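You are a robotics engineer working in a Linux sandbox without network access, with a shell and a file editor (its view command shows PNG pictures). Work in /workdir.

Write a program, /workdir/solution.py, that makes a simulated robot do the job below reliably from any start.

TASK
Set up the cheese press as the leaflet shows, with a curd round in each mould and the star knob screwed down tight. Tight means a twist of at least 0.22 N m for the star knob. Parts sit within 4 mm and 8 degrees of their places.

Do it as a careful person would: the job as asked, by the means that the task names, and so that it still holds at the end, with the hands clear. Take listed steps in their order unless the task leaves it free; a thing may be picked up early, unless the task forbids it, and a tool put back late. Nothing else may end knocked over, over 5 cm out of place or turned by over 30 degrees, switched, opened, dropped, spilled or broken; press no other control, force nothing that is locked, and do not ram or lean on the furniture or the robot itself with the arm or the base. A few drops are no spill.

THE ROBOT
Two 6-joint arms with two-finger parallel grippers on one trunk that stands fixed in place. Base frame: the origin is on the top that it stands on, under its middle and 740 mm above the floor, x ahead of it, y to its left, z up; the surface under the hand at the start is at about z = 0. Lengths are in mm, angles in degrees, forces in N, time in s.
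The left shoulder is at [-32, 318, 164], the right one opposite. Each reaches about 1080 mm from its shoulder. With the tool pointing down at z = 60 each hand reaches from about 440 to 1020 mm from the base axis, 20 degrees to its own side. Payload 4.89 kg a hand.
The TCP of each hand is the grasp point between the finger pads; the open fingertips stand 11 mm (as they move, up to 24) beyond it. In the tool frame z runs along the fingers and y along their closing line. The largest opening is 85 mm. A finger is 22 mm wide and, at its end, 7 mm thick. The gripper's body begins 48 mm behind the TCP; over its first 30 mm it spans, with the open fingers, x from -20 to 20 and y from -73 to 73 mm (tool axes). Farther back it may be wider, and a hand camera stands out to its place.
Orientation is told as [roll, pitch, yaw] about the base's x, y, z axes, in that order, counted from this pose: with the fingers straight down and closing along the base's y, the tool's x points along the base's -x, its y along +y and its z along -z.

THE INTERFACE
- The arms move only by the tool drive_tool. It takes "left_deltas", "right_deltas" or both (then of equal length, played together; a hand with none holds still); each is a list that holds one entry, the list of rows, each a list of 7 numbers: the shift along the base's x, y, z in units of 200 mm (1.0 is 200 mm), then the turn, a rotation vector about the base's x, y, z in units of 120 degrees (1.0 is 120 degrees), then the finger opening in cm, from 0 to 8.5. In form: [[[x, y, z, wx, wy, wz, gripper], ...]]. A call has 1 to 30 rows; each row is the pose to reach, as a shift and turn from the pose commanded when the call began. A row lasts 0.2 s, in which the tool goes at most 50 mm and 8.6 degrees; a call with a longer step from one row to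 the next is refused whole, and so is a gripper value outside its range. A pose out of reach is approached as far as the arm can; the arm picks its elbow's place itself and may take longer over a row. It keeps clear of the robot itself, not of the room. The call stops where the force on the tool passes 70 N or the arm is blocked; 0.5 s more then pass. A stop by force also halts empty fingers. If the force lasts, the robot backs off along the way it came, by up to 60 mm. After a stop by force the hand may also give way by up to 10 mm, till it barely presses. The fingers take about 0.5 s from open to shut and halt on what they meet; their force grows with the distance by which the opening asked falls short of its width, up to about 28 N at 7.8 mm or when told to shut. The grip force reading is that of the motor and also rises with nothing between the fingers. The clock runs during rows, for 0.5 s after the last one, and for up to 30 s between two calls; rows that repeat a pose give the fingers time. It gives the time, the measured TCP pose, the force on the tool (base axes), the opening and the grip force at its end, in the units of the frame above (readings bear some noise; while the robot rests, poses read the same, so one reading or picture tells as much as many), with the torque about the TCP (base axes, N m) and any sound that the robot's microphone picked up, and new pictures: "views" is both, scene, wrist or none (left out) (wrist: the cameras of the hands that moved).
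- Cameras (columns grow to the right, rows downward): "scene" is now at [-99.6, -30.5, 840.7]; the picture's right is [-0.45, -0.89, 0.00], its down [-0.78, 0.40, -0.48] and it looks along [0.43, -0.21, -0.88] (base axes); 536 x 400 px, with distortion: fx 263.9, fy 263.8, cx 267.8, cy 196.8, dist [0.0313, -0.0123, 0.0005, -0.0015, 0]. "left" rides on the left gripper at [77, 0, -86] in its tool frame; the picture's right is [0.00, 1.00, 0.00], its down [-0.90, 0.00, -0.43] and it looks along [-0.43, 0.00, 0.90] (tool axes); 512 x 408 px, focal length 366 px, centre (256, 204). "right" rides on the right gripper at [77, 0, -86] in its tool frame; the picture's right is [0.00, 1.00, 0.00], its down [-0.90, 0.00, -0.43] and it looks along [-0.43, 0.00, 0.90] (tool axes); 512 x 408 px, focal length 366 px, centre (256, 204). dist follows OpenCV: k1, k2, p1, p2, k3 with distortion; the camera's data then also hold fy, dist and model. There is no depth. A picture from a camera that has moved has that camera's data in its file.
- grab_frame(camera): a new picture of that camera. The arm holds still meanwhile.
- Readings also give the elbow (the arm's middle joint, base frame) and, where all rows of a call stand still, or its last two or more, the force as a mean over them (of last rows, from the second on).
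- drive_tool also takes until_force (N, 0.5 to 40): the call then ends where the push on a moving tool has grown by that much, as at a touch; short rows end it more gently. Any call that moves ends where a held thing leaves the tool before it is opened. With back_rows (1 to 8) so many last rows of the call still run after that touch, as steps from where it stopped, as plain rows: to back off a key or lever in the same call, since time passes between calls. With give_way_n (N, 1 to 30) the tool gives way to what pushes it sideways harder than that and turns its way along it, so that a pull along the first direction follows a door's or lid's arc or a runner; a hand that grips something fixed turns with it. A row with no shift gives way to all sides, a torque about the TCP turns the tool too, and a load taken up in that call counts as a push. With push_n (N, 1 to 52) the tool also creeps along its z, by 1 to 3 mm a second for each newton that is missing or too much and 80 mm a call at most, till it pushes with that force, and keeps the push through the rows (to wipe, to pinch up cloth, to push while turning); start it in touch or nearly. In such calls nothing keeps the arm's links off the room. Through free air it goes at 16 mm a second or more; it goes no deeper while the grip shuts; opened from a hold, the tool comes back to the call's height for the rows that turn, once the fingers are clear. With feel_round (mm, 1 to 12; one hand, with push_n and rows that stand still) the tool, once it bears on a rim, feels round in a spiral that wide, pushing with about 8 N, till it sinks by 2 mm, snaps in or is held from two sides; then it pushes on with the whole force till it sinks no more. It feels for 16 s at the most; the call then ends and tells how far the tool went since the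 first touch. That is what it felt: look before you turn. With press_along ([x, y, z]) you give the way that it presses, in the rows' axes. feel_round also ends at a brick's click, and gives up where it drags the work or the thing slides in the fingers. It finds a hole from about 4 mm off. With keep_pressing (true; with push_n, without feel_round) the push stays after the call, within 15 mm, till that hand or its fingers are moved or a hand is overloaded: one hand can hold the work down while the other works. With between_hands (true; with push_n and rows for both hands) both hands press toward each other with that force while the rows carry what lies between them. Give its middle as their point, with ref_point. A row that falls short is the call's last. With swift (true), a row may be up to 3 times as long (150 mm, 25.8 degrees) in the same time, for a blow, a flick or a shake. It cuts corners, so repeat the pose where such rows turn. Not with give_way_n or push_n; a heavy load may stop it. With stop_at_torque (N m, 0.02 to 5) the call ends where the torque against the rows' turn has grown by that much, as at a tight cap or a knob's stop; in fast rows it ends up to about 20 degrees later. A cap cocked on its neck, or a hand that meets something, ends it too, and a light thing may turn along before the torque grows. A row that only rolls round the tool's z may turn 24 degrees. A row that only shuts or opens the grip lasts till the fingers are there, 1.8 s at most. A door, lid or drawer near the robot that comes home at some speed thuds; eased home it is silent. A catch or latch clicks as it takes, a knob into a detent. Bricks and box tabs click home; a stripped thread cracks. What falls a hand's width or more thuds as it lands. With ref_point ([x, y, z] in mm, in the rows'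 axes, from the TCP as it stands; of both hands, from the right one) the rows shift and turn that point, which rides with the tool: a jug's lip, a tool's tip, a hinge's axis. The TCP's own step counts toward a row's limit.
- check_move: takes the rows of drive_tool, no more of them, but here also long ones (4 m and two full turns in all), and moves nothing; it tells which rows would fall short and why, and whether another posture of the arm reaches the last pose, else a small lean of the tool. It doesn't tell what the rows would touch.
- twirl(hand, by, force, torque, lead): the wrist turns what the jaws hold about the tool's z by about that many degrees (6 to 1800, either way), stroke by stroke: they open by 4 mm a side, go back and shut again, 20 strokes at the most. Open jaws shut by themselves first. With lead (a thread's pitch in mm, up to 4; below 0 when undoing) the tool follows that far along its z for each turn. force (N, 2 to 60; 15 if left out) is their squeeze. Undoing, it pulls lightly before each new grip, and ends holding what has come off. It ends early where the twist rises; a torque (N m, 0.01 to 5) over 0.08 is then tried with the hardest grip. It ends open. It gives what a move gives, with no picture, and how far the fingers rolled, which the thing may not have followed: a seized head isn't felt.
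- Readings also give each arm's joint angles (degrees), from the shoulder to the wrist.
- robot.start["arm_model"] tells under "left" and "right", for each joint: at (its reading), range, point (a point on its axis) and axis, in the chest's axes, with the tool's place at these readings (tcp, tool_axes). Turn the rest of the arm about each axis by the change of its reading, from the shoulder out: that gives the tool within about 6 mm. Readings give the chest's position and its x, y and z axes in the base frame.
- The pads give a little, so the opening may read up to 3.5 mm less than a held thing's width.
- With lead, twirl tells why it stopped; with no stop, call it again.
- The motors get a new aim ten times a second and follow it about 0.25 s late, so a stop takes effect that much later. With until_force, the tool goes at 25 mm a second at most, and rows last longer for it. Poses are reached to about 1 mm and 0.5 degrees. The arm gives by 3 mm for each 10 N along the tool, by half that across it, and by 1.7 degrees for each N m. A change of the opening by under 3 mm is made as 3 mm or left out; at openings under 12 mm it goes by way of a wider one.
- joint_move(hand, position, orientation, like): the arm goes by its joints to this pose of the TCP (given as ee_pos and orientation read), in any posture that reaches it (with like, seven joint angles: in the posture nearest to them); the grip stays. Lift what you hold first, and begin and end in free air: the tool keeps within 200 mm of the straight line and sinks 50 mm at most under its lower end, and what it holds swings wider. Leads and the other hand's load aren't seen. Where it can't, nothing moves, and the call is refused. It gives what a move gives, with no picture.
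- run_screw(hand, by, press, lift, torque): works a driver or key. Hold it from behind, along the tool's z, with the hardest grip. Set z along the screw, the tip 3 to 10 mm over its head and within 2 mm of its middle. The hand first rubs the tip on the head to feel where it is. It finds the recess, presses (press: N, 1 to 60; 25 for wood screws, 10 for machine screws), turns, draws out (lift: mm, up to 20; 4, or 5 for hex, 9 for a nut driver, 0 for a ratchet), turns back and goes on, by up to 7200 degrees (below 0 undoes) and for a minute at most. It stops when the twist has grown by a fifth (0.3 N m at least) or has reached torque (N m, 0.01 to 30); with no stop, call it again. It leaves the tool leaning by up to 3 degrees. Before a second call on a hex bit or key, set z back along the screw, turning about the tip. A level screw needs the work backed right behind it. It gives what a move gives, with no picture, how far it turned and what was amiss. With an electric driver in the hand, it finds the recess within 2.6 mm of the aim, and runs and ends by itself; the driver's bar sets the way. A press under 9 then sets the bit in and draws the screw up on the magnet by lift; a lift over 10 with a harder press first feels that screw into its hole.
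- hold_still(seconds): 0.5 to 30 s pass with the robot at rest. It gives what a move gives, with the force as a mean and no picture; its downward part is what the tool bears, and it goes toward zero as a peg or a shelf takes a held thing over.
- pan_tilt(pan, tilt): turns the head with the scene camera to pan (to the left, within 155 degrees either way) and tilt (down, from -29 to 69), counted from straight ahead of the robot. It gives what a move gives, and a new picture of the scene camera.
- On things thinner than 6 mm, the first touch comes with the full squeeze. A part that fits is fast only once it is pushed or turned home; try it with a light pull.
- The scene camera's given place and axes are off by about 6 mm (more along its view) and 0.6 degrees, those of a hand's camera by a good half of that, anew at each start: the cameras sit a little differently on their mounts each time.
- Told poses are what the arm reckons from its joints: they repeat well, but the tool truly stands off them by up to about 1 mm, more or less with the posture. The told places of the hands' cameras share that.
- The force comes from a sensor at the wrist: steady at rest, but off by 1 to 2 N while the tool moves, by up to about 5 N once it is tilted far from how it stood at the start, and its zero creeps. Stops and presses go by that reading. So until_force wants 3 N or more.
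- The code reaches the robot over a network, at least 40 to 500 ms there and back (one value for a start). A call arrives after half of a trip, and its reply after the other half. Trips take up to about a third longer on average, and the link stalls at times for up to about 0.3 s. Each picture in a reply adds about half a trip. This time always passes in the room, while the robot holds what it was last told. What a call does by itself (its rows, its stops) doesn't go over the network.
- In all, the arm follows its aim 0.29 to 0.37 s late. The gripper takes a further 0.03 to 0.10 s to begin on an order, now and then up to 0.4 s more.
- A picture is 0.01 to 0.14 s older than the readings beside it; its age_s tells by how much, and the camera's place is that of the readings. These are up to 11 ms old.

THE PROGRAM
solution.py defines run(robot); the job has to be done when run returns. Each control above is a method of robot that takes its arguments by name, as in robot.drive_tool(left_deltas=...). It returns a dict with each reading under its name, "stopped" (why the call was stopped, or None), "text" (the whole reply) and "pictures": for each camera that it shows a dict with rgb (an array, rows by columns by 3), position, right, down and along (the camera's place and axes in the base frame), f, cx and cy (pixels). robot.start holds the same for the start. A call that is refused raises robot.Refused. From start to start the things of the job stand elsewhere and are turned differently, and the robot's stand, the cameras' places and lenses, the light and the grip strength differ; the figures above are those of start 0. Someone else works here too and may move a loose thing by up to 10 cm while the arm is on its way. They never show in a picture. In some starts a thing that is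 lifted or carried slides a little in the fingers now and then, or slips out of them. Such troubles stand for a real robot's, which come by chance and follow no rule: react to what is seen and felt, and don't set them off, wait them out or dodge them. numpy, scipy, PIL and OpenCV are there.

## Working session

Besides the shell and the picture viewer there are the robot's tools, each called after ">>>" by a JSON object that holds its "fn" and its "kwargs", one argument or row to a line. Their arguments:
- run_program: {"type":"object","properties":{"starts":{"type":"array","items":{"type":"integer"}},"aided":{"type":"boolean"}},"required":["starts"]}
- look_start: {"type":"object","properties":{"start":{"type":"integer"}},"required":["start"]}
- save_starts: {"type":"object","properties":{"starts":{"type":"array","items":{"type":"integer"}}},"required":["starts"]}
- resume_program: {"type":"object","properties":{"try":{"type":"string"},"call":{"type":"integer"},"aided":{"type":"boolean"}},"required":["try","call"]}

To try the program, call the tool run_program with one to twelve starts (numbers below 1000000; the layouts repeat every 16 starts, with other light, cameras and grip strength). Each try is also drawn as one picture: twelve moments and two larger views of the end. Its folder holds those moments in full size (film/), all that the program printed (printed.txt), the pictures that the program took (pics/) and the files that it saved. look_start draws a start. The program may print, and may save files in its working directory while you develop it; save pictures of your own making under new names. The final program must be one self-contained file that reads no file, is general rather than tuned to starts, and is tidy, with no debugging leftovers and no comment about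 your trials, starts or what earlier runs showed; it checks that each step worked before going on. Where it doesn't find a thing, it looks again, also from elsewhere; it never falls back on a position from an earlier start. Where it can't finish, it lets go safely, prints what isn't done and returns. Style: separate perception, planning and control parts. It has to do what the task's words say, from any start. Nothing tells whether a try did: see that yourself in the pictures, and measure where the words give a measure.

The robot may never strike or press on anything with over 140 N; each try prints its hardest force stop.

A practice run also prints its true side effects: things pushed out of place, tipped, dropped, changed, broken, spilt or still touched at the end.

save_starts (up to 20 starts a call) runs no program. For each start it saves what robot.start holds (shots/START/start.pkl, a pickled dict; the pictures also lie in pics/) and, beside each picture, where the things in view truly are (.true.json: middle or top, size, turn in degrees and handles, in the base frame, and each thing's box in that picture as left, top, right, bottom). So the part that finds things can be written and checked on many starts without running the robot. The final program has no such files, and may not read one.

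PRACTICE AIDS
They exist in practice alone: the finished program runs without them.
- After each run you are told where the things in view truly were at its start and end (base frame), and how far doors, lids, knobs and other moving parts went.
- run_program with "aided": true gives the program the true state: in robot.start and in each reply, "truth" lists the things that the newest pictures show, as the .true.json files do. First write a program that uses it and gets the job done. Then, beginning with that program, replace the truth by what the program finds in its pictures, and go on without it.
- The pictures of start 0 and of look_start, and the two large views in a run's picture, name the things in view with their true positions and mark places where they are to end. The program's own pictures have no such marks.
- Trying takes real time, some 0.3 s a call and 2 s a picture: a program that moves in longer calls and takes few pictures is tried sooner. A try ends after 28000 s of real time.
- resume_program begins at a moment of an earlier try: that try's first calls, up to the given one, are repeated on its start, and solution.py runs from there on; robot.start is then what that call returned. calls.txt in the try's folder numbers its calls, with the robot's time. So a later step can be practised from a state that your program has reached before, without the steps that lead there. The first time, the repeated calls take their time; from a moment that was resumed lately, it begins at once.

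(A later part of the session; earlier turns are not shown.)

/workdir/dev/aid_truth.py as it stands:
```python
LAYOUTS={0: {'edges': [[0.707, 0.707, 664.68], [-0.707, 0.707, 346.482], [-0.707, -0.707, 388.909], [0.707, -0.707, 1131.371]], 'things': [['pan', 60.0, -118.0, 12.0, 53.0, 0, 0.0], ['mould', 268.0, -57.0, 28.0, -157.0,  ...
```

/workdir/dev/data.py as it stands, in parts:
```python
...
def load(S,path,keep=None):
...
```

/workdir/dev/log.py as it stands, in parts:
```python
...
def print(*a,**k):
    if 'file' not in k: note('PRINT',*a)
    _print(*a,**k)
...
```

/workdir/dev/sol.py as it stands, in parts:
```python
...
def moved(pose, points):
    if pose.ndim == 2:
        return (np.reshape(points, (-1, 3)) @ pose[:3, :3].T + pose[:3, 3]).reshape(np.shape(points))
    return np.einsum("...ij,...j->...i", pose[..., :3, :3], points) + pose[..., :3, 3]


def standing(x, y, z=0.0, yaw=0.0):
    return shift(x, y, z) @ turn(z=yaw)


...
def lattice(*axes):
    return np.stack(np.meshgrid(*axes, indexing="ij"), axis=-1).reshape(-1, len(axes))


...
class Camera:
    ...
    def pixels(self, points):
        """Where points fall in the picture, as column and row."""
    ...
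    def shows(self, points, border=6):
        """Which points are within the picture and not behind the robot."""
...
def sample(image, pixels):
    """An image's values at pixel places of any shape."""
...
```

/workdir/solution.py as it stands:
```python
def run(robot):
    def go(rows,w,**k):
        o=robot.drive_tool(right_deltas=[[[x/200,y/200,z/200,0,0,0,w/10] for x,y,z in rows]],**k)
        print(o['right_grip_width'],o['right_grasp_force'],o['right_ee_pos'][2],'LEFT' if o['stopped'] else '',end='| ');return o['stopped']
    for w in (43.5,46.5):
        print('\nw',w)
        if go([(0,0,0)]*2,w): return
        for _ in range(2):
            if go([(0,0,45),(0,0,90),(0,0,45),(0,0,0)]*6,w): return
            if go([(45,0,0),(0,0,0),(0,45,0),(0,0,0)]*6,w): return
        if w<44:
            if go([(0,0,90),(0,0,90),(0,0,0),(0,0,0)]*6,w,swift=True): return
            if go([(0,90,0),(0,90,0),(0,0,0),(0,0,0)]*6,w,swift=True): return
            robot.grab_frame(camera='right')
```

View /workdir/view/a.png

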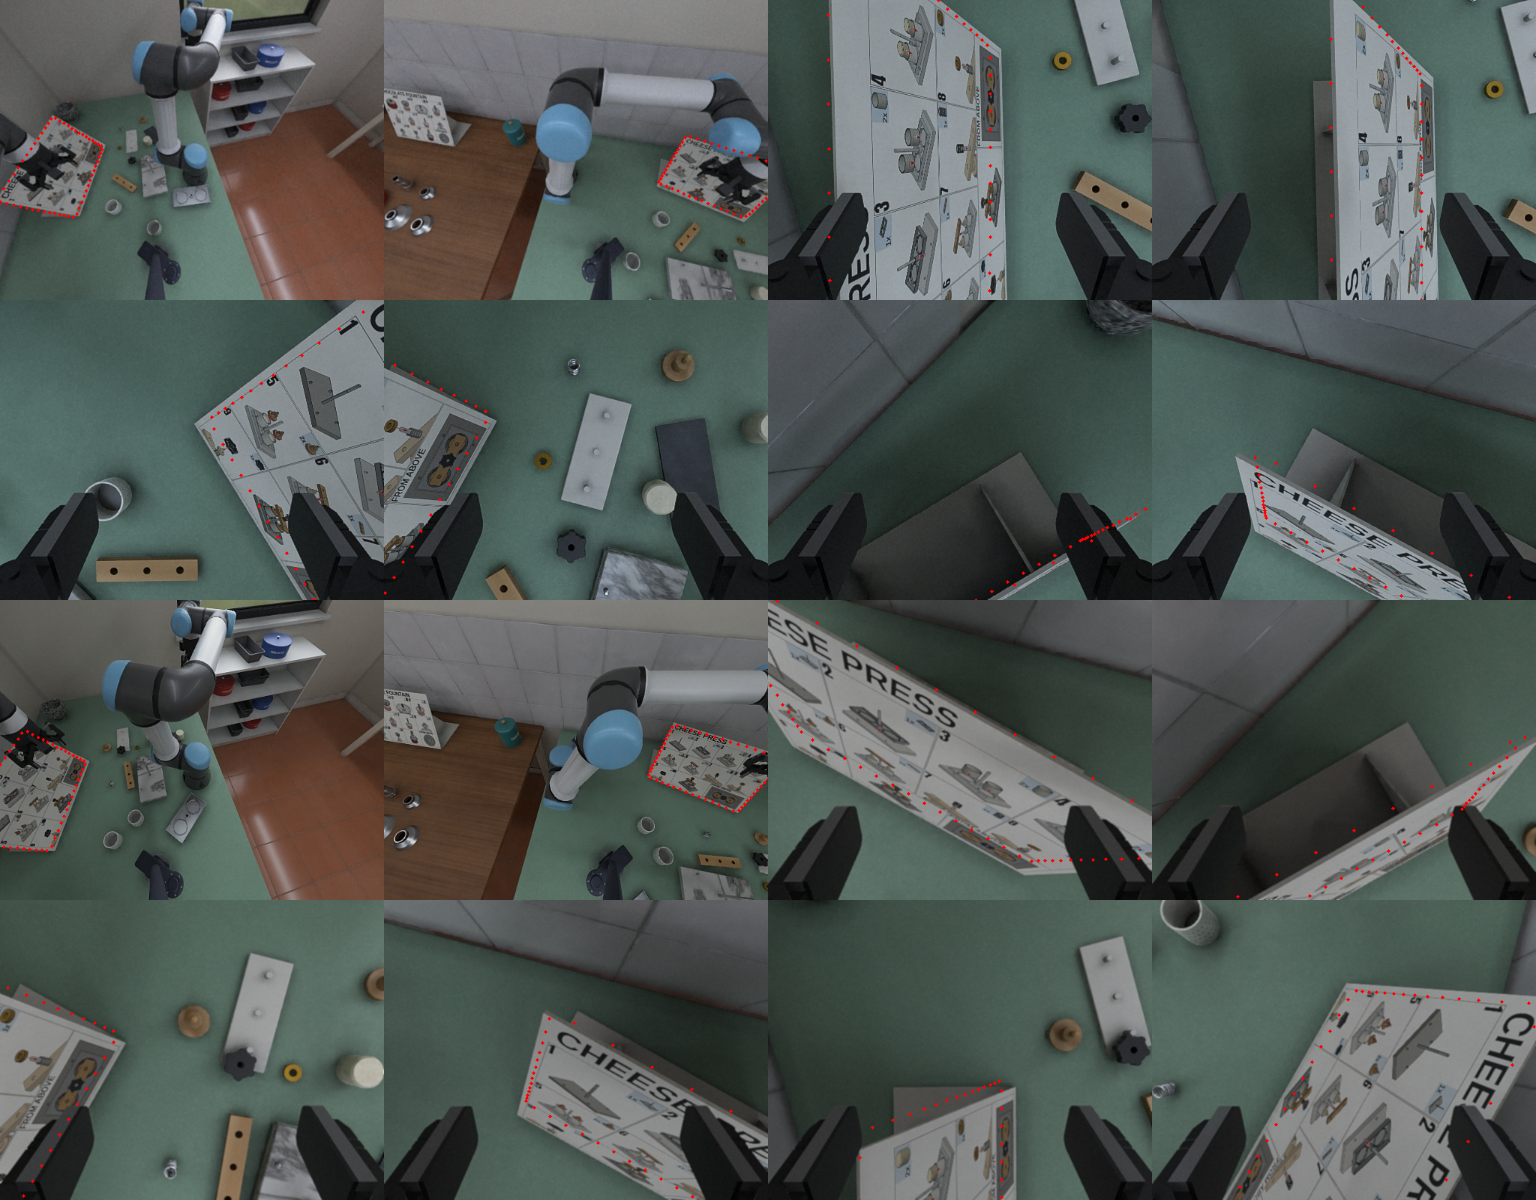

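```bash
cd /workdir/dev; export OMP_NUM_THREADS=1 OPENBLAS_NUM_THREADS=1; cat > t22.py <<'EOF'
import sol as S,numpy as np,data,sys,snap,cv2
from sol import *
np.set_printoptions(precision=2,suppress=True,linewidth=200)
exec(open('aid_truth.py').read())
ys,zs=np.arange(10,90,2.),np.arange(240,290,2.);R=np.zeros((len(ys),len(zs)));fy=np.arange(-130,-70,1.);Ft=np.zeros(len(fy));hx=np.arange(190,230,1.);H=np.zeros(len(hx));by=np.arange(60,140,1.);B=np.zeros(len(by))
for run in sys.argv[1:]:
    L=snap.log(run);first=min([l['n'] for l in L if l['things']],default=1e9)
    V=data.load(S,f'/workdir/runs/{run}/log.pkl',lambda l:l['n']<first)
    u=[u for u in LAYOUTS[int(run.split('start')[1])%16]['things'] if u[0]=='leaflet'][0];P=standing(u[1],u[2],0,u[4])
    for v in V:
        if v.cam=='scene': continue
        g=cv2.GaussianBlur(np.minimum(np.linalg.norm(v.colours[...,:2],axis=-1),0.2),(0,0),1.5);g=np.hypot(*np.gradient(g))
        def acc(p):
            p=moved(P,p);s=v.shows(p);return (sample(g,v.pixels(p))*s).sum(axis=-1)
        xs=np.linspace(-190,190,30)
        R+=acc(lattice(ys,zs,xs)[:,[2,0,1]].reshape(len(ys),len(zs),30,3))
        Ft+=acc(lattice(fy,xs,[0.])[:,[1,0,2]].reshape(len(fy),30,3));B+=acc(lattice(by,xs*0.8,[3.])[:,[1,0,2]].reshape(len(by),30,3))
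        t=np.linspace(0.02,0.5,15)
        for sg in(-1,1): H+=acc(np.stack(np.broadcast_arrays(sg*hx[:,None],-96.5+134*t,265*t),-1))
i,j=np.unravel_index(R.argmax(),R.shape);print('ridge',ys[i],zs[j],'foot',fy[Ft.argmax()],'half',hx[H.argmax()],'back',by[B.argmax()])
for k in range(0,len(zs),3): print(zs[k],ys[R[:,k].argmax()],R[:,k].max().round(1),end=' | ')
EOF
python3 t22.py 013_start11 013_start13 013_start2 013_start4 013_start5 013_start8 019_start0 019_start1 019_start10 019_start14 019_start3 021_start6 021_start7 021_start9; grep -h -A12 '"leaflet"' ../shots/6/pics/*scene*.true.json | tr -d ' \n' | cut -c1-400
```

```text
ridge 56.0 264.0 foot -98.0 half 210.0 back 97.0
240.0 62.0 3.7 | 246.0 60.0 3.7 | 252.0 60.0 3.5 | 258.0 58.0 3.8 | 264.0 56.0 3.9 | 270.0 54.0 3.3 | 276.0 52.0 2.5 | 282.0 52.0 2.3 | 288.0 50.0 2.2 | {"time_s":0.0,"things":[{"name":"drippan","centre":[13.0,-299.0,12.0],"size":[200.0,92.0,24.0],"yaw":38.0,"tilt":0,"foot_top_z":[0.0,24.0],"box":[246,213,297,241]},{"name":"cheesemould","centre":[322.0,-46.0,28.0],"size":[58.0,58.0,56.0],"yaw":-60.0,"tilt":0,"foot_top_z":[0.0,56.0],"box":[156,227,178,246]},{"name":"curdround","centre":[440.0,-448.0,26.0],"size":[48.0,48.0,46.0],"yaw":11.0,"tilt":1
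```

```bash
cd /workdir; ls; ls dev dev/src; wc -l dev/src/*; cat dev/build.py
```

```text
dev
pics
runs
shots
solution.py
start0
view
dev:
aid.py
aid_truth.py
build.py
cal10.pkl
cal15.pkl
cal8.pkl
cam.py
data.py
e_orbit.py
e_survey.py
ed.py
fake.py
kin0.py
layouts.py
log.py
mkresume.py
mktruth.py
mont.py
n.sh
ov.py
probe.py
show.py
snap.py
sol.py
solution_021.py
src
t1.py
t10.py
t11.py
t12.py
t13.py
t14.py
t15.py
t16.py
t17.py
t18.py
t19.py
t2.py
t20.py
t21.py
t22.py
t3.py
t4.py
t5.py
t6.py
t7.py
t8.py
t9.py
tmp.py
v.py
x.sh
xctl.py
xg.sh
xlib.py

dev/src:
00_head.py
05_shapes.py
10_view.py
12_fit.py
14_search.py
16_stock.py
20_kin.py
25_room.py
27_survey.py
30_grasp.py
32_press.py
40_control.py
45_moves.py
50_scout.py
55_handle.py
60_job.py
    94 dev/src/00_head.py
   176 dev/src/05_shapes.py
   169 dev/src/10_view.py
   131 dev/src/12_fit.py
   172 dev/src/14_search.py
   241 dev/src/16_stock.py
   129 dev/src/20_kin.py
   172 dev/src/25_room.py
    83 dev/src/27_survey.py
   231 dev/src/30_grasp.py
    45 dev/src/32_press.py
   111 dev/src/40_control.py
    69 dev/src/45_moves.py
    85 dev/src/50_scout.py
   256 dev/src/55_handle.py
   132 dev/src/60_job.py
  2296 total
"""build.py [extra files...] : joins dev/src/*.py (and extras) into solution.py ; with -o path to write elsewhere"""
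import glob,sys
a=sys.argv[1:];out='/workdir/solution.py'
if '-o' in a: i=a.index('-o');out=a[i+1];del a[i:i+2]
parts=[open(f).read().strip('\n') for f in sorted(glob.glob('/workdir/dev/src/*.py'))+a]
open(out,'w').write('\n\n\n'.join(parts)+'\n')
```

```bash
cd /workdir/dev/src; cat 00_head.py 05_shapes.py 10_view.py
```

```text
"""Sets up the cheese press as its leaflet shows."""
from contextlib import contextmanager, suppress
from functools import cached_property
from types import SimpleNamespace

import cv2
import numpy as np
from numpy.linalg import inv as inverse
from scipy import ndimage
from scipy.optimize import linprog
from scipy.sparse.csgraph import dijkstra
from scipy.spatial import cKDTree
from scipy.spatial.transform import Rotation

HANDS = ("left", "right")
OTHER = {"left": "right", "right": "left"}
UP = np.array([0.0, 0.0, 1.0])
WIDE_OPEN = 85.0


class Trouble(Exception):
    """A step did not go as planned."""


class FellShort(Trouble):
    """An arm did not get to where it was sent."""


# =============================================================================
# GEOMETRY: poses are 4 x 4 matrices in the base frame, in mm
# =============================================================================

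def dot(a, b):
    return np.einsum("...i,...i->...", a, b)


def unit(v):
    return v / np.sqrt(dot(v, v))[..., None]


def wrapped(degrees, period=360.0):
    return (degrees + period / 2) % period - period / 2


def shift(x=0.0, y=0.0, z=0.0):
    pose = np.eye(4)
    pose[:3, 3] = x, y, z
    return pose


def turn(x=0.0, y=0.0, z=0.0):
    """A turn by a rotation vector given in degrees."""
    pose = np.eye(4)
    pose[:3, :3] = cv2.Rodrigues(np.radians([x, y, z], dtype=float))[0]
    return pose


def turn_between(start, end):
    """The rotation vector, in degrees and base axes, that takes one pose's axes to another's."""
    return Rotation.from_matrix(end[..., :3, :3] @ np.swapaxes(start[..., :3, :3], -1, -2)).as_rotvec(degrees=True)


def moved(pose, points):
    if pose.ndim == 2:
        return (np.reshape(points, (-1, 3)) @ pose[:3, :3].T + pose[:3, 3]).reshape(np.shape(points))
    return np.einsum("...ij,...j->...i", pose[..., :3, :3], points) + pose[..., :3, 3]


def standing(x, y, z=0.0, yaw=0.0):
    return shift(x, y, z) @ turn(z=yaw)


def yaw_of(pose):
    return np.degrees(np.arctan2(pose[1, 0], pose[0, 0]))


def tilt_of(pose):
    return np.degrees(np.arccos(np.clip(pose[2, 2], -1, 1)))


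def pointing_down(yaw=0.0, tilt=0.0):
    """Tool axes with the camera facing along yaw; a tilt about the closing line raises the camera."""
    return turn(z=yaw) @ turn(y=tilt) @ np.diag([-1.0, 1.0, -1.0, 1.0])


def steps_between(start, end, length=45.0, angle=8.0):
    """Evenly spaced poses along the straight way from one pose (left out) to another."""
    travel, swing = end[:3, 3] - start[:3, 3], turn_between(start, end)
    count = int(max(1, np.ceil(np.linalg.norm(travel) / length), np.ceil(np.linalg.norm(swing) / angle)))
    shares = np.arange(1, count + 1)[:, None] / count
    poses = np.tile(np.eye(4), (count, 1, 1))
    poses[:, :3, :3] = Rotation.from_rotvec(shares * swing, degrees=True).as_matrix() @ start[:3, :3]
    poses[:, :3, 3] = start[:3, 3] + shares * travel
    return poses
# =============================================================================
# SHAPES: each is a set of upright slabs (x, y, half length, half width, radius, bottom, top, bore radius)
# =============================================================================

def disc(radius, bottom, top, x=0.0, y=0.0, bore=0.0):
    return [x, y, 0.0, 0.0, radius, bottom, top, bore]


def block(half_x, half_y, bottom, top, x=0.0, y=0.0):
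    return [x, y, half_x, half_y, 0.0, bottom, top, 0.0]


def leaflet_slabs(count=10):
    """A stepped block round the leaflet and its prop."""
    levels = np.linspace(0, LEAFLET_RIDGE[2], count + 1)
    fronts, backs = (np.linspace(y, LEAFLET_RIDGE[1], count + 1) for y in (LEAFLET_FOOT[1], -LEAFLET_FOOT[1]))
    return [block(LEAFLET_FOOT[0], (back - front) / 2, bottom, top, y=(back + front) / 2)
            for front, back, bottom, top in zip(fronts, backs, levels, levels[1:])]


LEAFLET_FOOT, LEAFLET_RIDGE = np.array([210.0, -96.5, 0.0]), np.array([210.0, 38.0, 265.0])
SEAT_OFFSET = 52.0
POST_TOP = 181.0
SHAPES = {kind: np.array(slabs) for kind, slabs in {
    "base": [block(125, 65, 0, 24), disc(5, 24, POST_TOP - 2), disc(4, 24, POST_TOP)]
            + [disc(3.5, 24, 34, x, y) for x in (-66, 66) for y in (-52, 52)],
    "pan": [block(99, 45, 0, 3), disc(9.7, 3, 24, bore=5.75)]
           + [disc(33, 3, 12, x, bore=32) for x in (-SEAT_OFFSET, SEAT_OFFSET)]
           + [disc(32.5, 3, 9.5, x, bore=30) for x in (-SEAT_OFFSET, SEAT_OFFSET)]
           + [block(100, 1.15, 0, 19.5, y=y) for y in (-44.85, 44.85)]
           + [block(1.15, 46, 0, 19.5, x=x) for x in (-98.85, 98.85)],
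    "mould": [disc(29, 0, 56, bore=26.2), disc(28, 0, 4)],
    "curd": [disc(24, 3, 43), disc(21.3, 0, 46)],
    "follower": [disc(25, 1, 10.7), disc(12, 10.7, 33.5), disc(5, 33.5, 49), disc(2.5, 35, 52)],
    "bar": [block(80, 17, 0, 16), disc(8, 0, 16, bore=5.75)]
           + [disc(8, 0, 16, x, bore=6.25) for x in (-SEAT_OFFSET, SEAT_OFFSET)],
    "spring": [disc(9.7, 0, 29, bore=7.5)],
    "washer": [disc(13.8, 0, 8.7, bore=6.5)],
    "knob": [disc(21, 8, 22, bore=5.5), disc(11, 0, 8, bore=5.5)]
            + [disc(5, 8, 22, 20.5 * np.cos(a), 20.5 * np.sin(a)) for a in np.arange(6) * np.pi / 3],
    "slate": [block(85, 40, 0, 6)],
    "board": [block(90, 35, 0, 7.5)] + [disc(5, 7.5, 28, x) for x in (-60, 0, 60)],
    "leaflet": leaflet_slabs(),
}.items()}
EDGE_SPACING = {kind: float(np.clip((slabs[:, 2] + slabs[:, 4]).max() / 12, 1.2, 4.0)) for kind, slabs in SHAPES.items()}


def finger_reach(opening):
    """How far the fingertips stand beyond the TCP."""
    link = 57.15
    return 24.4 - link + np.sqrt(link ** 2 - (opening / 2 - 5.7) ** 2)


def hand_slabs(narrow, wide=None):
    """The hand in tool axes, with all the room that the fingers sweep between two openings."""
    wide = narrow if wide is None else wide
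    tip, inner, outer = finger_reach(narrow), narrow / 2, wide / 2
    slabs = [block(20, 68, -96, -47), disc(38, -200, -94), block(12, 17, -121, -80, x=-42),
             block(17, 13, -118, -80, x=81), block(16, 8, -124, -98, x=52)]
    for side in (-1, 1):
        for half_x, near, far, back, front in ((11, inner, outer + 7.5, tip - 38, tip),
                                               (10, inner + 5, outer + 14, tip - 46, tip - 6),
                                               (17, inner + 1, outer + 31, -50, tip - 42)):
            slabs.append(block(half_x, (far - near) / 2, back, front, y=side * (far + near) / 2))
    return np.array(slabs)


FINGER_SLABS = slice(5, None)


def slab_distance(points, slabs):
    """Signed distance of points from the nearest of the slabs."""
    p = points[..., None, :]
    dx, dy = np.abs(p[..., 0] - slabs[:, 0]) - slabs[:, 2], np.abs(p[..., 1] - slabs[:, 1]) - slabs[:, 3]
    aside = np.hypot(np.maximum(dx, 0), np.maximum(dy, 0)) + np.minimum(np.maximum(dx, dy), 0) - slabs[:, 4]
    above = np.maximum(slabs[:, 5] - p[..., 2], p[..., 2] - slabs[:, 6])
    outside = np.hypot(np.maximum(aside, 0), np.maximum(above, 0))
    return (outside + np.minimum(np.maximum(aside, above), 0)).min(axis=-1)


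def plan_distance(points, slab):
    """Signed distance of points from a slab's outline, seen from above."""
    return slab_distance(points, np.array([[*slab[:5], -1e4, 1e4]]))


def outline(slab, spacing):
    """Points round a slab's outline, seen from above, and their outward normals."""
    x, y, half_x, half_y, radius = slab[:5]
    if radius:
        count = 4 * max(2, int(np.ceil(np.pi * radius / 2 / spacing)))
        angle = np.arange(count) * 2 * np.pi / count
        normals = np.stack([np.cos(angle), np.sin(angle)], axis=1)
        return radius * normals + (x, y), normals
    points, normals = [], []
    for normal, across, along in (((1, 0), half_x, half_y), ((0, 1), half_y, half_x),
                                  ((-1, 0), half_x, half_y), ((0, -1), half_y, half_x)):
        steps = np.linspace(-along, along, int(np.ceil(2 * along / spacing)) + 1)
        points.append(across * np.array(normal) + steps[:, None] * (-normal[1], normal[0]))
        normals.append(np.tile(normal, (len(steps), 1)))
    return np.vstack(points) + (x, y), np.vstack(normals).astype(float)


def at_height(points, z):
    return np.concatenate([points, np.broadcast_to(z, points.shape[:-1])[..., None]], axis=-1)


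def lattice(*axes):
    return np.stack(np.meshgrid(*axes, indexing="ij"), axis=-1).reshape(-1, len(axes))


def top_face(slab, spacing, inset=0.0):
    """A grid of points on a slab's top, so far inside its outline."""
    steps = [np.arange(-(half // spacing), half // spacing + 1) * spacing for half in slab[2:4] + slab[4]]
    points = at_height(lattice(*steps) + slab[:2], slab[6])
    return points[plan_distance(points, slab) <= -inset]


def skin(slabs, spacing=6.0):
    """Points all over the sides and tops of slabs."""
    points = []
    for slab in np.array(slabs):
        levels = np.linspace(slab[5], slab[6], int(np.ceil((slab[6] - slab[5]) / (2 * spacing))) + 1)
        points += [at_height(outline(slab, spacing)[0], z) for z in levels] + [top_face(slab, 1.7 * spacing)]
    return np.vstack(points)


SKINS = {kind: skin(slabs, 12.0 if kind == "leaflet" else 6.0) for kind, slabs in SHAPES.items()}
MAST_FOOT = np.array([disc(46, 0, 48), block(32, 30, 48, 90), block(90, 27, 88, 106, x=-15), disc(30, 88, 114, -78)])
MAST_SKIN = skin(MAST_FOOT)
MAST_CAPSULES = (np.array([[0.0, 0.0, 100.0], [-130.0, 0.0, 830.0]]),
                 np.array([[-160.0, 0.0, 780.0], [-130.0, 0.0, 900.0]]), np.array([19.0, 110.0]))


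class Thing:
    """Something on the table. Its pose is that of the middle of its underside."""

    def __init__(self, kind, pose):
        self.kind, self.pose = kind, pose

    @property
    def middle(self):
        return moved(self.pose, UP * SKINS[self.kind][:, 2].max() / 2)

    def points(self):
        return moved(self.pose, SKINS[self.kind])

    def capsule(self):
        """The ends and the radius of a capsule that holds it."""
        points = SKINS[self.kind]
        low, high = points.min(axis=0), points.max(axis=0)
        half = np.array([high[0] - high[1] / 2, 0, 0]) * (high[0] > 2 * high[1])
        centre = (low + high) / 2
        radius = np.linalg.norm(points - centre - np.clip(points - centre, -half, half), axis=1).max()
        return moved(self.pose, centre - half), moved(self.pose, centre + half), radius


LYING_TILT = {"spring": 90.0, "curd": 90.0, "mould": 90.0, "follower": 117.5}
REVERSIBLE = ("spring", "curd")


def is_lying(thing):
    return tilt_of(thing.pose) > 45


def is_tipped(thing):
    return thing.kind in LYING_TILT and tilt_of(thing.pose) > 20


def end_for_end(kind):
    return shift(z=SHAPES[kind][:, 6].max()) @ turn(x=180)


def grounded(kind, axes):
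    """The pose in which a thing with some axes touches the table, with its middle over the origin."""
    thing = Thing(kind, shift(*-axes[:3, 3]) @ axes)
    return shift(*-thing.middle[:2], -thing.points()[:, 2].min()) @ thing.pose
# =============================================================================
# PERCEPTION: pictures
# =============================================================================

def span(origin, ray, low, high):
    """The stretch of a ray, as shares of its length, that lies between two bounds."""
    ray = np.where(np.abs(ray) < 1e-9, 1e-9, ray)
    one, other = (low - origin) / ray, (high - origin) / ray
    return np.minimum(one, other), np.maximum(one, other)


def round_span(x, y, along_x, along_y, radius):
    """The stretch of a ray that lies within a circle; it is empty where the ray misses it."""
    square = along_x ** 2 + along_y ** 2 + 1e-9
    middle = -(x * along_x + y * along_y) / square
    half = middle ** 2 - (x ** 2 + y ** 2 - radius ** 2) / square
    half = np.sign(half) * np.sqrt(np.abs(half))
    return middle - half, middle + half


def hidden(eye, points, pose, slabs, grown=0.0):
    """Which points the slabs at a pose hide from an eye."""
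    eye, points = moved(inverse(pose), eye), moved(inverse(pose), points)
    ray_x, ray_y, ray_z = np.moveaxis(points - eye, -1, 0)[..., None]
    x, y, half_x, half_y, radius, bottom, top, bore = slabs.T
    x, y = eye[0] - x, eye[1] - y
    flat = span(x, ray_x, -half_x - grown, half_x + grown), span(y, ray_y, -half_y - grown, half_y + grown)
    circle, upright = round_span(x, y, ray_x, ray_y, radius + grown), span(eye[2], ray_z, bottom - grown, top + grown)
    enter = np.maximum(np.where(radius > 0, circle[0], np.maximum(flat[0][0], flat[1][0])), upright[0]).clip(0)
    leave = np.minimum(np.where(radius > 0, circle[1], np.minimum(flat[0][1], flat[1][1])), upright[1]).clip(None, 1)
    hollow = round_span(x, y, ray_x, ray_y, np.maximum(bore - grown, 0))
    return ((enter < leave) & ~((bore > 0) & (hollow[0] < enter) & (leave < hollow[1]))).any(axis=-1)


def behind_capsules(eye, points, capsules):
    ones, others, radii = capsules
    return (segment_gaps(eye, points[..., None, :], ones, others) < radii + 8).any(axis=-1)


def log_colour(rgb):
    """Two hue coordinates and the brightness, all as logarithms, so that light and colour cast only shift them."""
    red, green, blue = np.moveaxis(np.log(rgb + 6.0), -1, 0)
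    return np.stack([red - green, blue - green, green], axis=-1).astype(np.float32)


def table_colour(colours):
    """The commonest green among log colours."""
    red, blue, brightness = np.moveaxis(colours, -1, 0)
    colours = colours[(red + blue < -0.22) & (np.abs(red - blue) < 0.45) & (brightness > 3.4)]
    if len(colours) < 500:
        return None
    usual = np.median(colours, axis=0)
    for _ in range(3):
        usual = np.median(colours[np.linalg.norm(colours[:, :2] - usual[:2], axis=1) < 0.1], axis=0)
    return usual


class Camera:
    """A camera at one place, with what of the robot stands in its view."""

    def __init__(self, pose, lens, tool=None, opening=WIDE_OPEN, capsules=()):
        self.told, self.lens, self.tool, self.opening = pose, lens, tool, opening
        self.capsules = [MAST_CAPSULES[0][:1], MAST_CAPSULES[1][:1], MAST_CAPSULES[2][:1]]
        for more in capsules:
            self.capsules = [np.concatenate(pair) for pair in zip(self.capsules, more)]
        self.mount = np.eye(4)

    @property
    def pose(self):
        return self.told @ self.mount

    def pixels(self, points):
        """Where points fall in the picture, as column and row."""
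        to_camera = inverse(self.pose)
        local = to_camera[:3, :3] @ points.reshape(-1, 3).T + to_camera[:3, 3:]
        flat = local[:2] / np.maximum(local[2], 1e-3)
        if self.lens.bulge[0]:
            square = np.minimum(flat[0] ** 2 + flat[1] ** 2, 2.5)
            flat *= 1 + self.lens.bulge[0] * square + self.lens.bulge[1] * square ** 2
        return (self.lens.focal * flat + self.lens.centre[:, None] - 0.5).T.reshape(*points.shape[:-1], 2)

    def shows(self, points, border=6):
        """Which points are within the picture and not behind the robot."""
        pixels = self.pixels(points)
        seen = ((pixels > border) & (pixels < self.lens.size - 1 - border)).all(axis=-1)
        eye, points = self.pose[:3, 3], points[seen]
        covered = behind_capsules(eye, points, self.capsules) | hidden(eye, points, np.eye(4), MAST_FOOT, 2.0)
        if self.tool is not None:
            covered |= hidden(eye, points, self.tool, hand_slabs(self.opening)[FINGER_SLABS], 1.5)
        seen[seen] = ~covered
        return seen


def camera_of(picture):
    """The told pose and the lens of the camera that took a picture."""
    pose = shift(*picture["position"])
    pose[:3, :3] = Rotation.from_matrix(np.transpose([picture[axis] for axis in ("right", "down", "along")])).as_matrix()
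    lens = SimpleNamespace(focal=picture["f"], centre=np.array([picture["cx"], picture["cy"]]),
                           bulge=picture.get("dist", (0.0, 0.0)), size=np.array(picture["rgb"].shape[1::-1]))
    return pose, lens


def sample(image, pixels):
    """An image's values at pixel places of any shape."""
    count = pixels.size // 2
    rows = np.zeros((count // 1024 + 1, 1024, 2), np.float32)
    rows.reshape(-1, 2)[:count] = pixels.reshape(-1, 2).clip(-2, 4000)
    values = cv2.remap(image, rows, None, cv2.INTER_LINEAR, borderMode=cv2.BORDER_REPLICATE)
    return values.reshape(-1, *image.shape[2:])[:count].reshape(pixels.shape[:-1] + image.shape[2:])


class View(Camera):
    """A picture, also as log colours counted from the table's, with its camera."""

    def __init__(self, rgb, colours, pose, lens, **surroundings):
        super().__init__(pose, lens, **surroundings)
        self.rgb, self.colours = rgb, colours

    @cached_property
    def ground(self):
        """A coarse grid over the picture, cast onto the table, and where the robot leaves it in sight."""
        columns, rows = (np.arange(2.0, size, 4) for size in self.lens.size)
        flat = (np.dstack(np.meshgrid(columns, rows)) - self.lens.centre) / self.lens.focal
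        eye, rays = self.pose[:3, 3], at_height(flat, 1.0) @ self.pose[:3, :3].T
        points = eye - rays * eye[2] / np.minimum(rays[..., 2:], -0.1)
        return points, self.shows(points, 3)

    def bare(self, points):
        """Which points have the table's colour."""
        colours = sample(self.colours, self.pixels(points))
        return (np.linalg.norm(colours[..., :2], axis=-1) < 0.13) & (np.abs(colours[..., 2]) < 0.9)


class Optics:
    """What is known of one camera: its lens, its place on the hand and how the table looks to it."""

    def __init__(self, picture, tool):
        pose, self.lens = camera_of(picture)
        self.camera_in_tool, self.mount, self.tables = inverse(tool) @ pose, np.eye(4), []

    def view(self, picture, **surroundings):
        rgb = cv2.GaussianBlur(picture["rgb"].astype(np.float32), (0, 0), 0.7)
        colours = log_colour(rgb)
        self.tables += [table for table in [table_colour(colours[::3, ::3])] if table is not None]
        view = View(rgb, colours - np.median(self.tables or [np.float32(0)], axis=0), *camera_of(picture), **surroundings)
        view.mount = self.mount
        return view


def find_table(views):
    """The table's edges as rows (outward x, outward y, distance from the origin)."""
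    steps = np.arange(-1500.0, 1501.0, 10.0)
    cells = lattice(steps, steps)
    shown = [view.shows(at_height(cells, 0.0), 2) for view in views]
    bare = np.any([seen & view.bare(at_height(cells, 0.0)) for view, seen in zip(views, shown)], axis=0)
    foreign = cells[np.any(shown, axis=0) & ~bare]
    bare = ndimage.binary_opening(bare.reshape(len(steps), -1), np.ones((4, 4)))
    labels, _ = ndimage.label(ndimage.binary_dilation(bare, iterations=6))
    sizes = np.bincount(labels[bare], minlength=1)
    table = cells[(bare & (sizes[labels] > 0.15 * sizes.max())).ravel()]
    if len(table) < 2000:
        raise Trouble("the table was not found")

    def edges_at(degrees):
        angles = np.radians(degrees + 90.0 * np.arange(4))
        outward = np.stack([np.cos(angles), np.sin(angles)], axis=1)
        return np.column_stack([outward, (table @ outward.T).max(axis=0)])

    return min(map(edges_at, range(90)), key=lambda edges: (foreign @ edges[:, :2].T < edges[:, 2]).all(axis=1).sum())
```

```bash
cd /workdir/dev/src; cat 12_fit.py 14_search.py
```

```text
# =============================================================================
# PERCEPTION: fitting the things' edges to pictures
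# =============================================================================

def fixed_edges(slabs, spacing):
    """Points and tangents along the rims of slabs, without the stretches that lie in another slab."""
    points, tangents = [], []
    for slab in slabs:
        rims = [(*outline(slab, spacing), slab[6], -0.3), (*outline(slab, spacing), slab[5], 0.3)]
        if slab[7]:
            ring, outward = outline(disc(slab[7], 0, 0, *slab[:2]), spacing / 2)
            rims.append((ring, -outward, slab[6], -0.3))
        for ring, outward, z, inward in rims:
            bare = ~inside(at_height(ring + 0.4 * outward, z + inward), slabs)
            bare &= ~inside(at_height(ring - 0.4 * outward, z - inward), slabs)
            points.append(at_height(ring, z)[bare])
            tangents.append(at_height(outward[:, ::-1] * (-1, 1), 0.0)[bare])
    return np.vstack(points), np.vstack(tangents)


def inside(points, slabs):
    """Which points lie in the material of slabs; a bore goes through all slabs at its height."""
    bored = np.linalg.norm(points[:, None, :2] - slabs[:, :2], axis=-1) < slabs[:, 7]
    bored &= (points[:, 2:] > slabs[:, 5]) & (points[:, 2:] < slabs[:, 6])
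    return (slab_distance(points, slabs) < 0) & ~bored.any(axis=1)


def silhouettes(slabs, eye, spacing):
    """Points up both sides of the round slabs, as seen from an eye."""
    points = [np.zeros((0, 3))]
    for x, y, _, _, radius, bottom, top, _ in slabs[slabs[:, 4] > 0]:
        distance, bearing = np.hypot(eye[0] - x, eye[1] - y), np.arctan2(eye[1] - y, eye[0] - x)
        if distance > 1.3 * radius:
            for angle in bearing + np.array([-1, 1]) * np.arccos(radius / distance):
                points.append(lattice([x + radius * np.cos(angle)], [y + radius * np.sin(angle)],
                                      np.arange(bottom + 1.5, top - 1.4, spacing)))
    points = np.vstack(points)
    return points, np.tile(UP, (len(points), 1))


EDGES = {kind: fixed_edges(slabs, EDGE_SPACING[kind]) for kind, slabs in SHAPES.items() if kind != "leaflet"}


def visible_edges(view, thing, others=()):
    """The points and tangents, in the thing's own frame, of its edges that a view should show."""
    eye, slabs = view.pose[:3, 3], SHAPES[thing.kind]
    sides = silhouettes(slabs, moved(inverse(thing.pose), eye), EDGE_SPACING[thing.kind])
    points, tangents = (np.vstack(pair) for pair in zip(EDGES[thing.kind], sides))
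    placed = moved(thing.pose, points)
    seen = view.shows(placed) & ~hidden(eye, placed, thing.pose, slabs, -0.15)
    for other in others:
        if other is not thing:
            flat = thing.pose[2, 3] > other.pose[2, 3] + 1.5
            seen[seen] = ~hidden(eye, placed[seen] + 0.5 * UP, other.pose, SHAPES[other.kind], 0.0 if flat else 1.0)
    return points[seen], tangents[seen]


def image_normals(view, points, tangents):
    """The pixels of edge points, and the directions across the edges in the picture."""
    pixels = view.pixels(points)
    along = view.pixels(points + 0.1 * tangents) - pixels
    return pixels, unit(along[..., ::-1] * (1, -1) + 1e-9)


def edge_offsets(view, pixels, normals, reach):
    """How far along each normal the picture's nearest clear edge lies, and how much it can be trusted."""
    steps = np.arange(-reach - 1.5, reach + 1.6, 0.5)
    lines = pixels[:, None] + steps[:, None] * normals[:, None]
    sideways = normals[:, None, ::-1] * (1, -1)
    profiles = np.mean([sample(view.rgb, lines + aside * sideways) for aside in (-1.2, 0, 1.2)], axis=0)
    level = profiles.mean(axis=(1, 2))[:, None] + 25
    slopes = np.linalg.norm(profiles[:, 2:] - profiles[:, :-2], axis=-1) / level
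    before, here, after = slopes[:, :-2], slopes[:, 1:-1], slopes[:, 2:]
    places = steps[2:-2] + 0.25 * (before - after) / np.minimum(before - 2 * here + after, -1e-6)
    trust = np.where((here >= before) & (here > after), here ** 2 / (here ** 2 + 0.05 ** 2), 0.0)
    best = np.argmax(trust * np.sqrt(here) * np.exp(-2 * (places.clip(-99, 99) / reach) ** 2), axis=1)
    rows = np.arange(len(pixels))
    return places[rows, best].clip(-reach - 1, reach + 1), trust[rows, best]


def nudge(change):
    return shift(*change[:3]) @ turn(*change[3:])


def edge_equations(view, thing, edges, reach):
    """Weighted offsets of a thing's edges in a view, and how they answer to nudges of the thing and of the camera."""
    points, tangents = edges
    pixels, normals = image_normals(view, moved(thing.pose, points), tangents @ thing.pose[:3, :3].T)
    offsets, trust = edge_offsets(view, pixels, normals, reach)
    to_camera = inverse(view.pose) @ thing.pose
    local = moved(to_camera, points)
    pull = view.lens.focal / local[:, 2:] * np.column_stack([normals, -dot(normals, local[:, :2]) / local[:, 2]])
    own = pull @ to_camera[:3, :3]
    by_thing = np.hstack([own, np.radians(np.cross(points, own))])
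    by_camera = -np.hstack([pull, np.radians(np.cross(local, pull))])
    weights = trust / (1 + (offsets / (0.25 * reach + 0.1)) ** 2) * INDEPENDENT_EDGES / (len(points) + 40) / 0.5 ** 2
    root = np.sqrt(weights)[:, None]
    return offsets * root[:, 0], by_thing * root, by_camera * root, trust * (np.abs(offsets) < 1.3)


INDEPENDENT_EDGES = 40.0


def fit(things, spreads, views, others=(), reaches=(5, 3, 3, 2, 2, 2), mount_spread=None):
    """Moves things until their edges lie on those in the views, and with a mount spread the camera on its hand too.

    Spreads tell how far each of a pose's three shifts and three turns may be off.
    Gives, per thing, the share of its edges that was found.
    """
    stiffness = 1 / np.concatenate([*spreads, np.full(6, 1e-4) if mount_spread is None else mount_spread]) ** 2
    change, starts, mount = np.zeros(len(stiffness)), [thing.pose for thing in things], views[0].mount
    for count, reach in enumerate(reaches):
        if count % 3 == 0:
            edges = [[visible_edges(view, thing, others) for view in views] for thing in things]
        matrix, vector, found = np.diag(stiffness), -stiffness * change, [[np.zeros(0)] for _ in things]
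        for index, thing in enumerate(things):
            columns = np.r_[6 * index:6 * index + 6, len(change) - 6:len(change)]
            for view, seen in zip(views, edges[index]):
                if len(seen[0]) >= 8:
                    offsets, *slopes, hits = edge_equations(view, thing, seen, reach)
                    slopes = np.hstack(slopes)
                    matrix[np.ix_(columns, columns)] += slopes.T @ slopes
                    vector[columns] += slopes.T @ offsets
                    found[index].append(hits)
        change += np.linalg.solve(matrix, vector)
        for thing, start, own in zip(things, starts, change.reshape(-1, 6)):
            thing.pose = start @ nudge(own)
        if mount_spread is not None:
            for view in views:
                view.mount = mount @ nudge(change[-6:])
    return [np.concatenate(hits).sum() / (len(np.concatenate(hits)) + 8) for hits in found]
# =============================================================================
# PERCEPTION: searching pictures for the things
# =============================================================================

WOOD, PALE = ((0.41, -0.2, -0.1), (0.17, 0.2, 0.8)), ((0.2, 0.11, 0.25), (0.11, 0.11, 0.8))
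COLOURS = {  # the usual log colour, counted from the table's, and how far it may be off
    "leaflet": PALE, "base": PALE, "board": PALE, "mould": ((0.18, 0.09, 0.1), (0.11, 0.11, 0.9)),
    "pan": ((0.18, 0.14, 0.0), (0.11, 0.12, 1.5)), "spring": ((0.15, 0.12, -0.2), (0.12, 0.12, 1.5)),
    "slate": ((0.16, 0.18, -0.7), (0.11, 0.13, 0.55)), "knob": ((0.18, 0.15, -0.9), (0.11, 0.13, 0.55)),
    "curd": ((0.22, 0.02, 0.45), (0.11, 0.1, 0.55)), "washer": ((0.4, -0.7, 0.0), (0.25, 0.45, 1.5)),
    "bar": WOOD, "follower": WOOD}
SEARCH_STEPS = {"leaflet": (12.0, 3.0), "base": (6.0, 3.0), "pan": (5.0, 4.0), "board": (5.0, 4.0),
                "slate": (5.0, 4.0), "bar": (4.0, 4.0), "knob": (2.5, 15.0), "spring": (2.5, 15.0),
                "washer": (2.5, 360.0)}
SYMMETRY = {"leaflet": 360.0, "knob": 60.0, **dict.fromkeys(("base", "pan", "board", "slate", "bar"), 180.0)}
SUPPORTS = ("slate", "board")


def colour_likeness(colours, kind):
    off = (colours - np.float32(COLOURS[kind][0])) / np.float32(COLOURS[kind][1])
    return 1 / (1 + dot(off, off) ** 3)


def thinned(points, count):
    return points[np.linspace(0, len(points) - 1, min(count, len(points))).astype(int)]


def sketch(kind, rest):
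    """Edge points and tangents that show from most places above a thing at rest, and points within its body."""
    eye, body = 1e4 * rest[2, :3], SKINS[kind] * (0.85, 0.85, 1)
    if kind == "leaflet":
        corners = np.array([LEAFLET_FOOT, LEAFLET_RIDGE, LEAFLET_RIDGE * (-1, 1, 1), LEAFLET_FOOT * (-1, 1, 1)])
        sides = np.roll(corners, -1, axis=0) - corners
        points = np.vstack([corners + share * sides for share in np.linspace(0.04, 0.96, 14)])
        middle = corners.mean(axis=0)
        body = np.vstack([middle + share * (points[::3] - middle) for share in (0.4, 0.92)])
        return points, np.tile(unit(sides), (14, 1)), body
    if kind == "spring":
        rings = [fixed_edges(np.array([disc(radius, z, 29)]), 6.0) for radius, z in ((9.9, 2), (7.2, 20), (9.9, 11))]
        points, tangents = map(np.vstack, zip(*rings))
        body = SKINS[kind] * (0.7, 0.7, 1)
    else:
        sides = [silhouettes(SHAPES[kind], eye, EDGE_SPACING[kind])] if rest[2, 2] < 0.9 else []
        points, tangents = map(np.vstack, zip(EDGES[kind], *sides))
        shown = (moved(rest, points)[:, 2] > 2) & ~hidden(eye, points + 0.2 * unit(eye), np.eye(4), SHAPES[kind], -0.3)
        points, tangents = thinned(points[shown], 60), thinned(tangents[shown], 60)
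    return moved(rest, points), tangents @ rest[:3, :3].T, moved(rest, thinned(body[body[:, 2] < 60], 29))


def attitudes(kind):
    """The ways in which a kind may rest, with their sketches, the turns to try and how readily each is believed."""
    ways = [(np.eye(4), SYMMETRY.get(kind, 1.0), SEARCH_STEPS.get(kind, (3.0, 360.0))[1], 1.0)]
    if kind in LYING_TILT:
        ways.append((grounded(kind, turn(y=LYING_TILT[kind])), 180.0 if kind in REVERSIBLE else 360.0, 15.0,
                     1.0 if kind == "spring" else 0.8))
    return [SimpleNamespace(rest=rest, sketch=sketch(kind, rest), credit=credit,
                            turns=[turn(z=yaw) for yaw in np.arange(0.0, period, step)])
            for rest, period, step, credit in ways]


ATTITUDES = {kind: attitudes(kind) for kind in SHAPES}


def clear_sight(view, known):
    """An image that is one where neither the robot nor a known thing is in the way of the table.

    The leaflet is given a wide berth towards its top, so that nothing printed there is taken for a part.
    """
    (ground, clear), eye = view.ground, view.pose[:3, 3]
    clear = clear.copy()
    for thing in known:
        if thing.kind not in SUPPORTS:
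            slabs = SHAPES[thing.kind]
            near = clear & behind_capsules(eye, ground, [np.array([part]) for part in thing.capsule()])
            clear[near] = ~hidden(eye, ground[near], thing.pose, slabs, 3 + 0.1 * slabs[:, 6] * (thing.kind == "leaflet"))
    return cv2.resize(clear.astype(np.float32), tuple(view.lens.size))


def evidence(view, kind, spacing, known):
    """An image of the edges' doubled directions, the likeness to a kind's colour, and the clear sight."""
    scale = float(view.lens.focal / view.pose[2, 3])

    def blurred(image, millimetres):
        return cv2.GaussianBlur(image, (0, 0), millimetres * scale)

    rgb = blurred(view.rgb, 0.45 * spacing)
    across, down = (cv2.Sobel(rgb, -1, *order, scale=0.45 * spacing * scale / 8) for order in ((1, 0), (0, 1)))
    wide, high, slant = dot(across, across), dot(down, down), dot(across, down)
    strength = wide + high + (0.04 * (rgb[..., 1] + 25)) ** 2
    likeness, clear = colour_likeness(view.colours, kind), clear_sight(view, known)
    if kind == "spring":  # a small patch where slopes of brightness cancel each other, as they do across wires
        slopes = np.dstack(np.gradient(blurred(view.colours[..., 2], 0.3))) * scale * clear[..., None]
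        mean = blurred(slopes, 3.5)
        wiry = blurred(np.sqrt(dot(slopes, slopes)), 3.5) - np.sqrt(dot(mean, mean))
        wiry = cv2.morphologyEx(wiry ** 2 / (wiry ** 2 + 0.04 ** 2), cv2.MORPH_OPEN,
                                cv2.getStructuringElement(cv2.MORPH_ELLIPSE, (2 * round(7 * scale) + 1,) * 2))
        likeness = (2 * wiry - 3 * blurred(wiry, 25.0)).clip(0) * (0.5 + 0.5 * blurred(likeness, 3.0))
    return cv2.merge([clear * (wide - high) / strength, clear * 2 * slant / strength, clear * likeness, clear])


def ratings(view, image, spots, attitude):
    """Per spot and turn, how well a thing in some attitude fits an image of evidence, and how much of it is in sight."""
    points, tangents, body = attitude.sketch
    scores, sights = np.zeros((2, len(spots), len(attitude.turns)), np.float32)

    def averaged(rows, offsets):
        return sample(image, view.pixels(spots[rows] + offsets[:, None])).mean(axis=0).T[2:]

    sizes = np.ptp(body[:, :2], axis=0)
    colour, sight = averaged(slice(None), thinned(body, 9) * (*np.full(2, 0.8 * sizes.min() / sizes.max()), 1))
    sights[:], hopeful = sight[:, None], np.flatnonzero((sight > 0.4) & (colour > 0.45 * sight))
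    for index, turned in enumerate(attitude.turns):
        colour, sight = averaged(hopeful, moved(turned, body))
        rows, colour = hopeful[colour > 0.5 * sight], (colour / (sight + 0.03))[colour > 0.5 * sight]
        pixels, normals = image_normals(view, spots[rows] + moved(turned, points)[:, None], moved(turned, tangents)[:, None])
        values, (across, down) = sample(image, pixels), np.moveaxis(normals, -1, 0)
        agreement = values[..., 0] * (across ** 2 - down ** 2) + 2 * values[..., 1] * across * down
        sights[rows, index] = values[..., 3].mean(axis=0)
        scores[rows, index] = attitude.credit * colour * agreement.mean(axis=0) / (sights[rows, index] + 0.1)
    return scores, sights


def resting_spots(cells, kind, known):
    """The cells, raised onto what they lie over, where the known things leave room for a thing's middle."""
    spots, free = at_height(cells, 0.0), np.ones(len(cells), bool)
    for thing in known:
        local, slabs = moved(inverse(thing.pose), at_height(cells, 0.0)), SHAPES[thing.kind]
        if thing.kind in SUPPORTS and kind not in SUPPORTS:
            spots[slab_distance(local + UP, slabs[:1]) < 0, 2] = slabs[0, 6]
            slabs = slabs[1:]
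        if len(slabs):
            free &= slab_distance(at_height(local[:, :2], slabs[0, 5] + 1), slabs) > 0.6 * SKINS[kind][:, 1].max()
    return spots[free]


def peaks(scores, sights, spots, spacing, apart, count):
    """The most promising spots and turns, some way apart, each with the score on which the views agree."""
    promise, found = np.zeros(scores.shape[1:], np.float32), []
    for score, sight in zip(scores, sights):
        promise = np.maximum(promise, score * np.sqrt(sight))
    while promise.size and promise.max() > 0.05 and len(found) < count:
        spot, turned = np.unravel_index(promise.argmax(), promise.shape)
        distances, weights = np.linalg.norm(spots - spots[spot], axis=1), sights[:, spot, turned].astype(float) ** 2
        near = scores[:, distances < 8 + spacing].take(turned + np.arange(-1, 2), axis=2, mode="wrap")
        found.append((weights @ near.max(axis=(1, 2)) / (weights.sum() + 0.1), spot, turned))
        promise[distances < apart] = 0
    return found


def search(kind, views, region, known, count=1):
    """The likeliest places of a kind of thing, best first, as pairs of a score and a thing.

    The region gives, for a spacing, the cells to try.
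    """
    spacing, found = SEARCH_STEPS.get(kind, (3.0,))[0], []
    spots = resting_spots(region(spacing), kind, known)
    tables = [np.zeros((2, len(views), len(spots), len(attitude.turns)), np.float16) for attitude in ATTITUDES[kind]]
    for index, view in enumerate(views):
        framed = np.flatnonzero((np.abs(view.pixels(spots) - view.lens.centre) < view.lens.centre + 20).all(axis=1))
        if len(framed):
            image = evidence(view, kind, spacing, known)
            for table, attitude in zip(tables, ATTITUDES[kind]):
                table[:, index, framed] = ratings(view, image, spots[framed], attitude)
    for table, attitude in zip(tables, ATTITUDES[kind]):
        for score, spot, turned in peaks(*table, spots, spacing, elbow_room(kind), count + 6):
            found.append((score, Thing(kind, shift(*spots[spot]) @ attitude.turns[turned] @ attitude.rest)))
    return sorted(found, key=lambda pair: -pair[0])


def elbow_room(kind):
    """The least distance between the middles of two things of a kind."""
    return min(40.0, 1.5 * SKINS[kind][:, 1].max())
```

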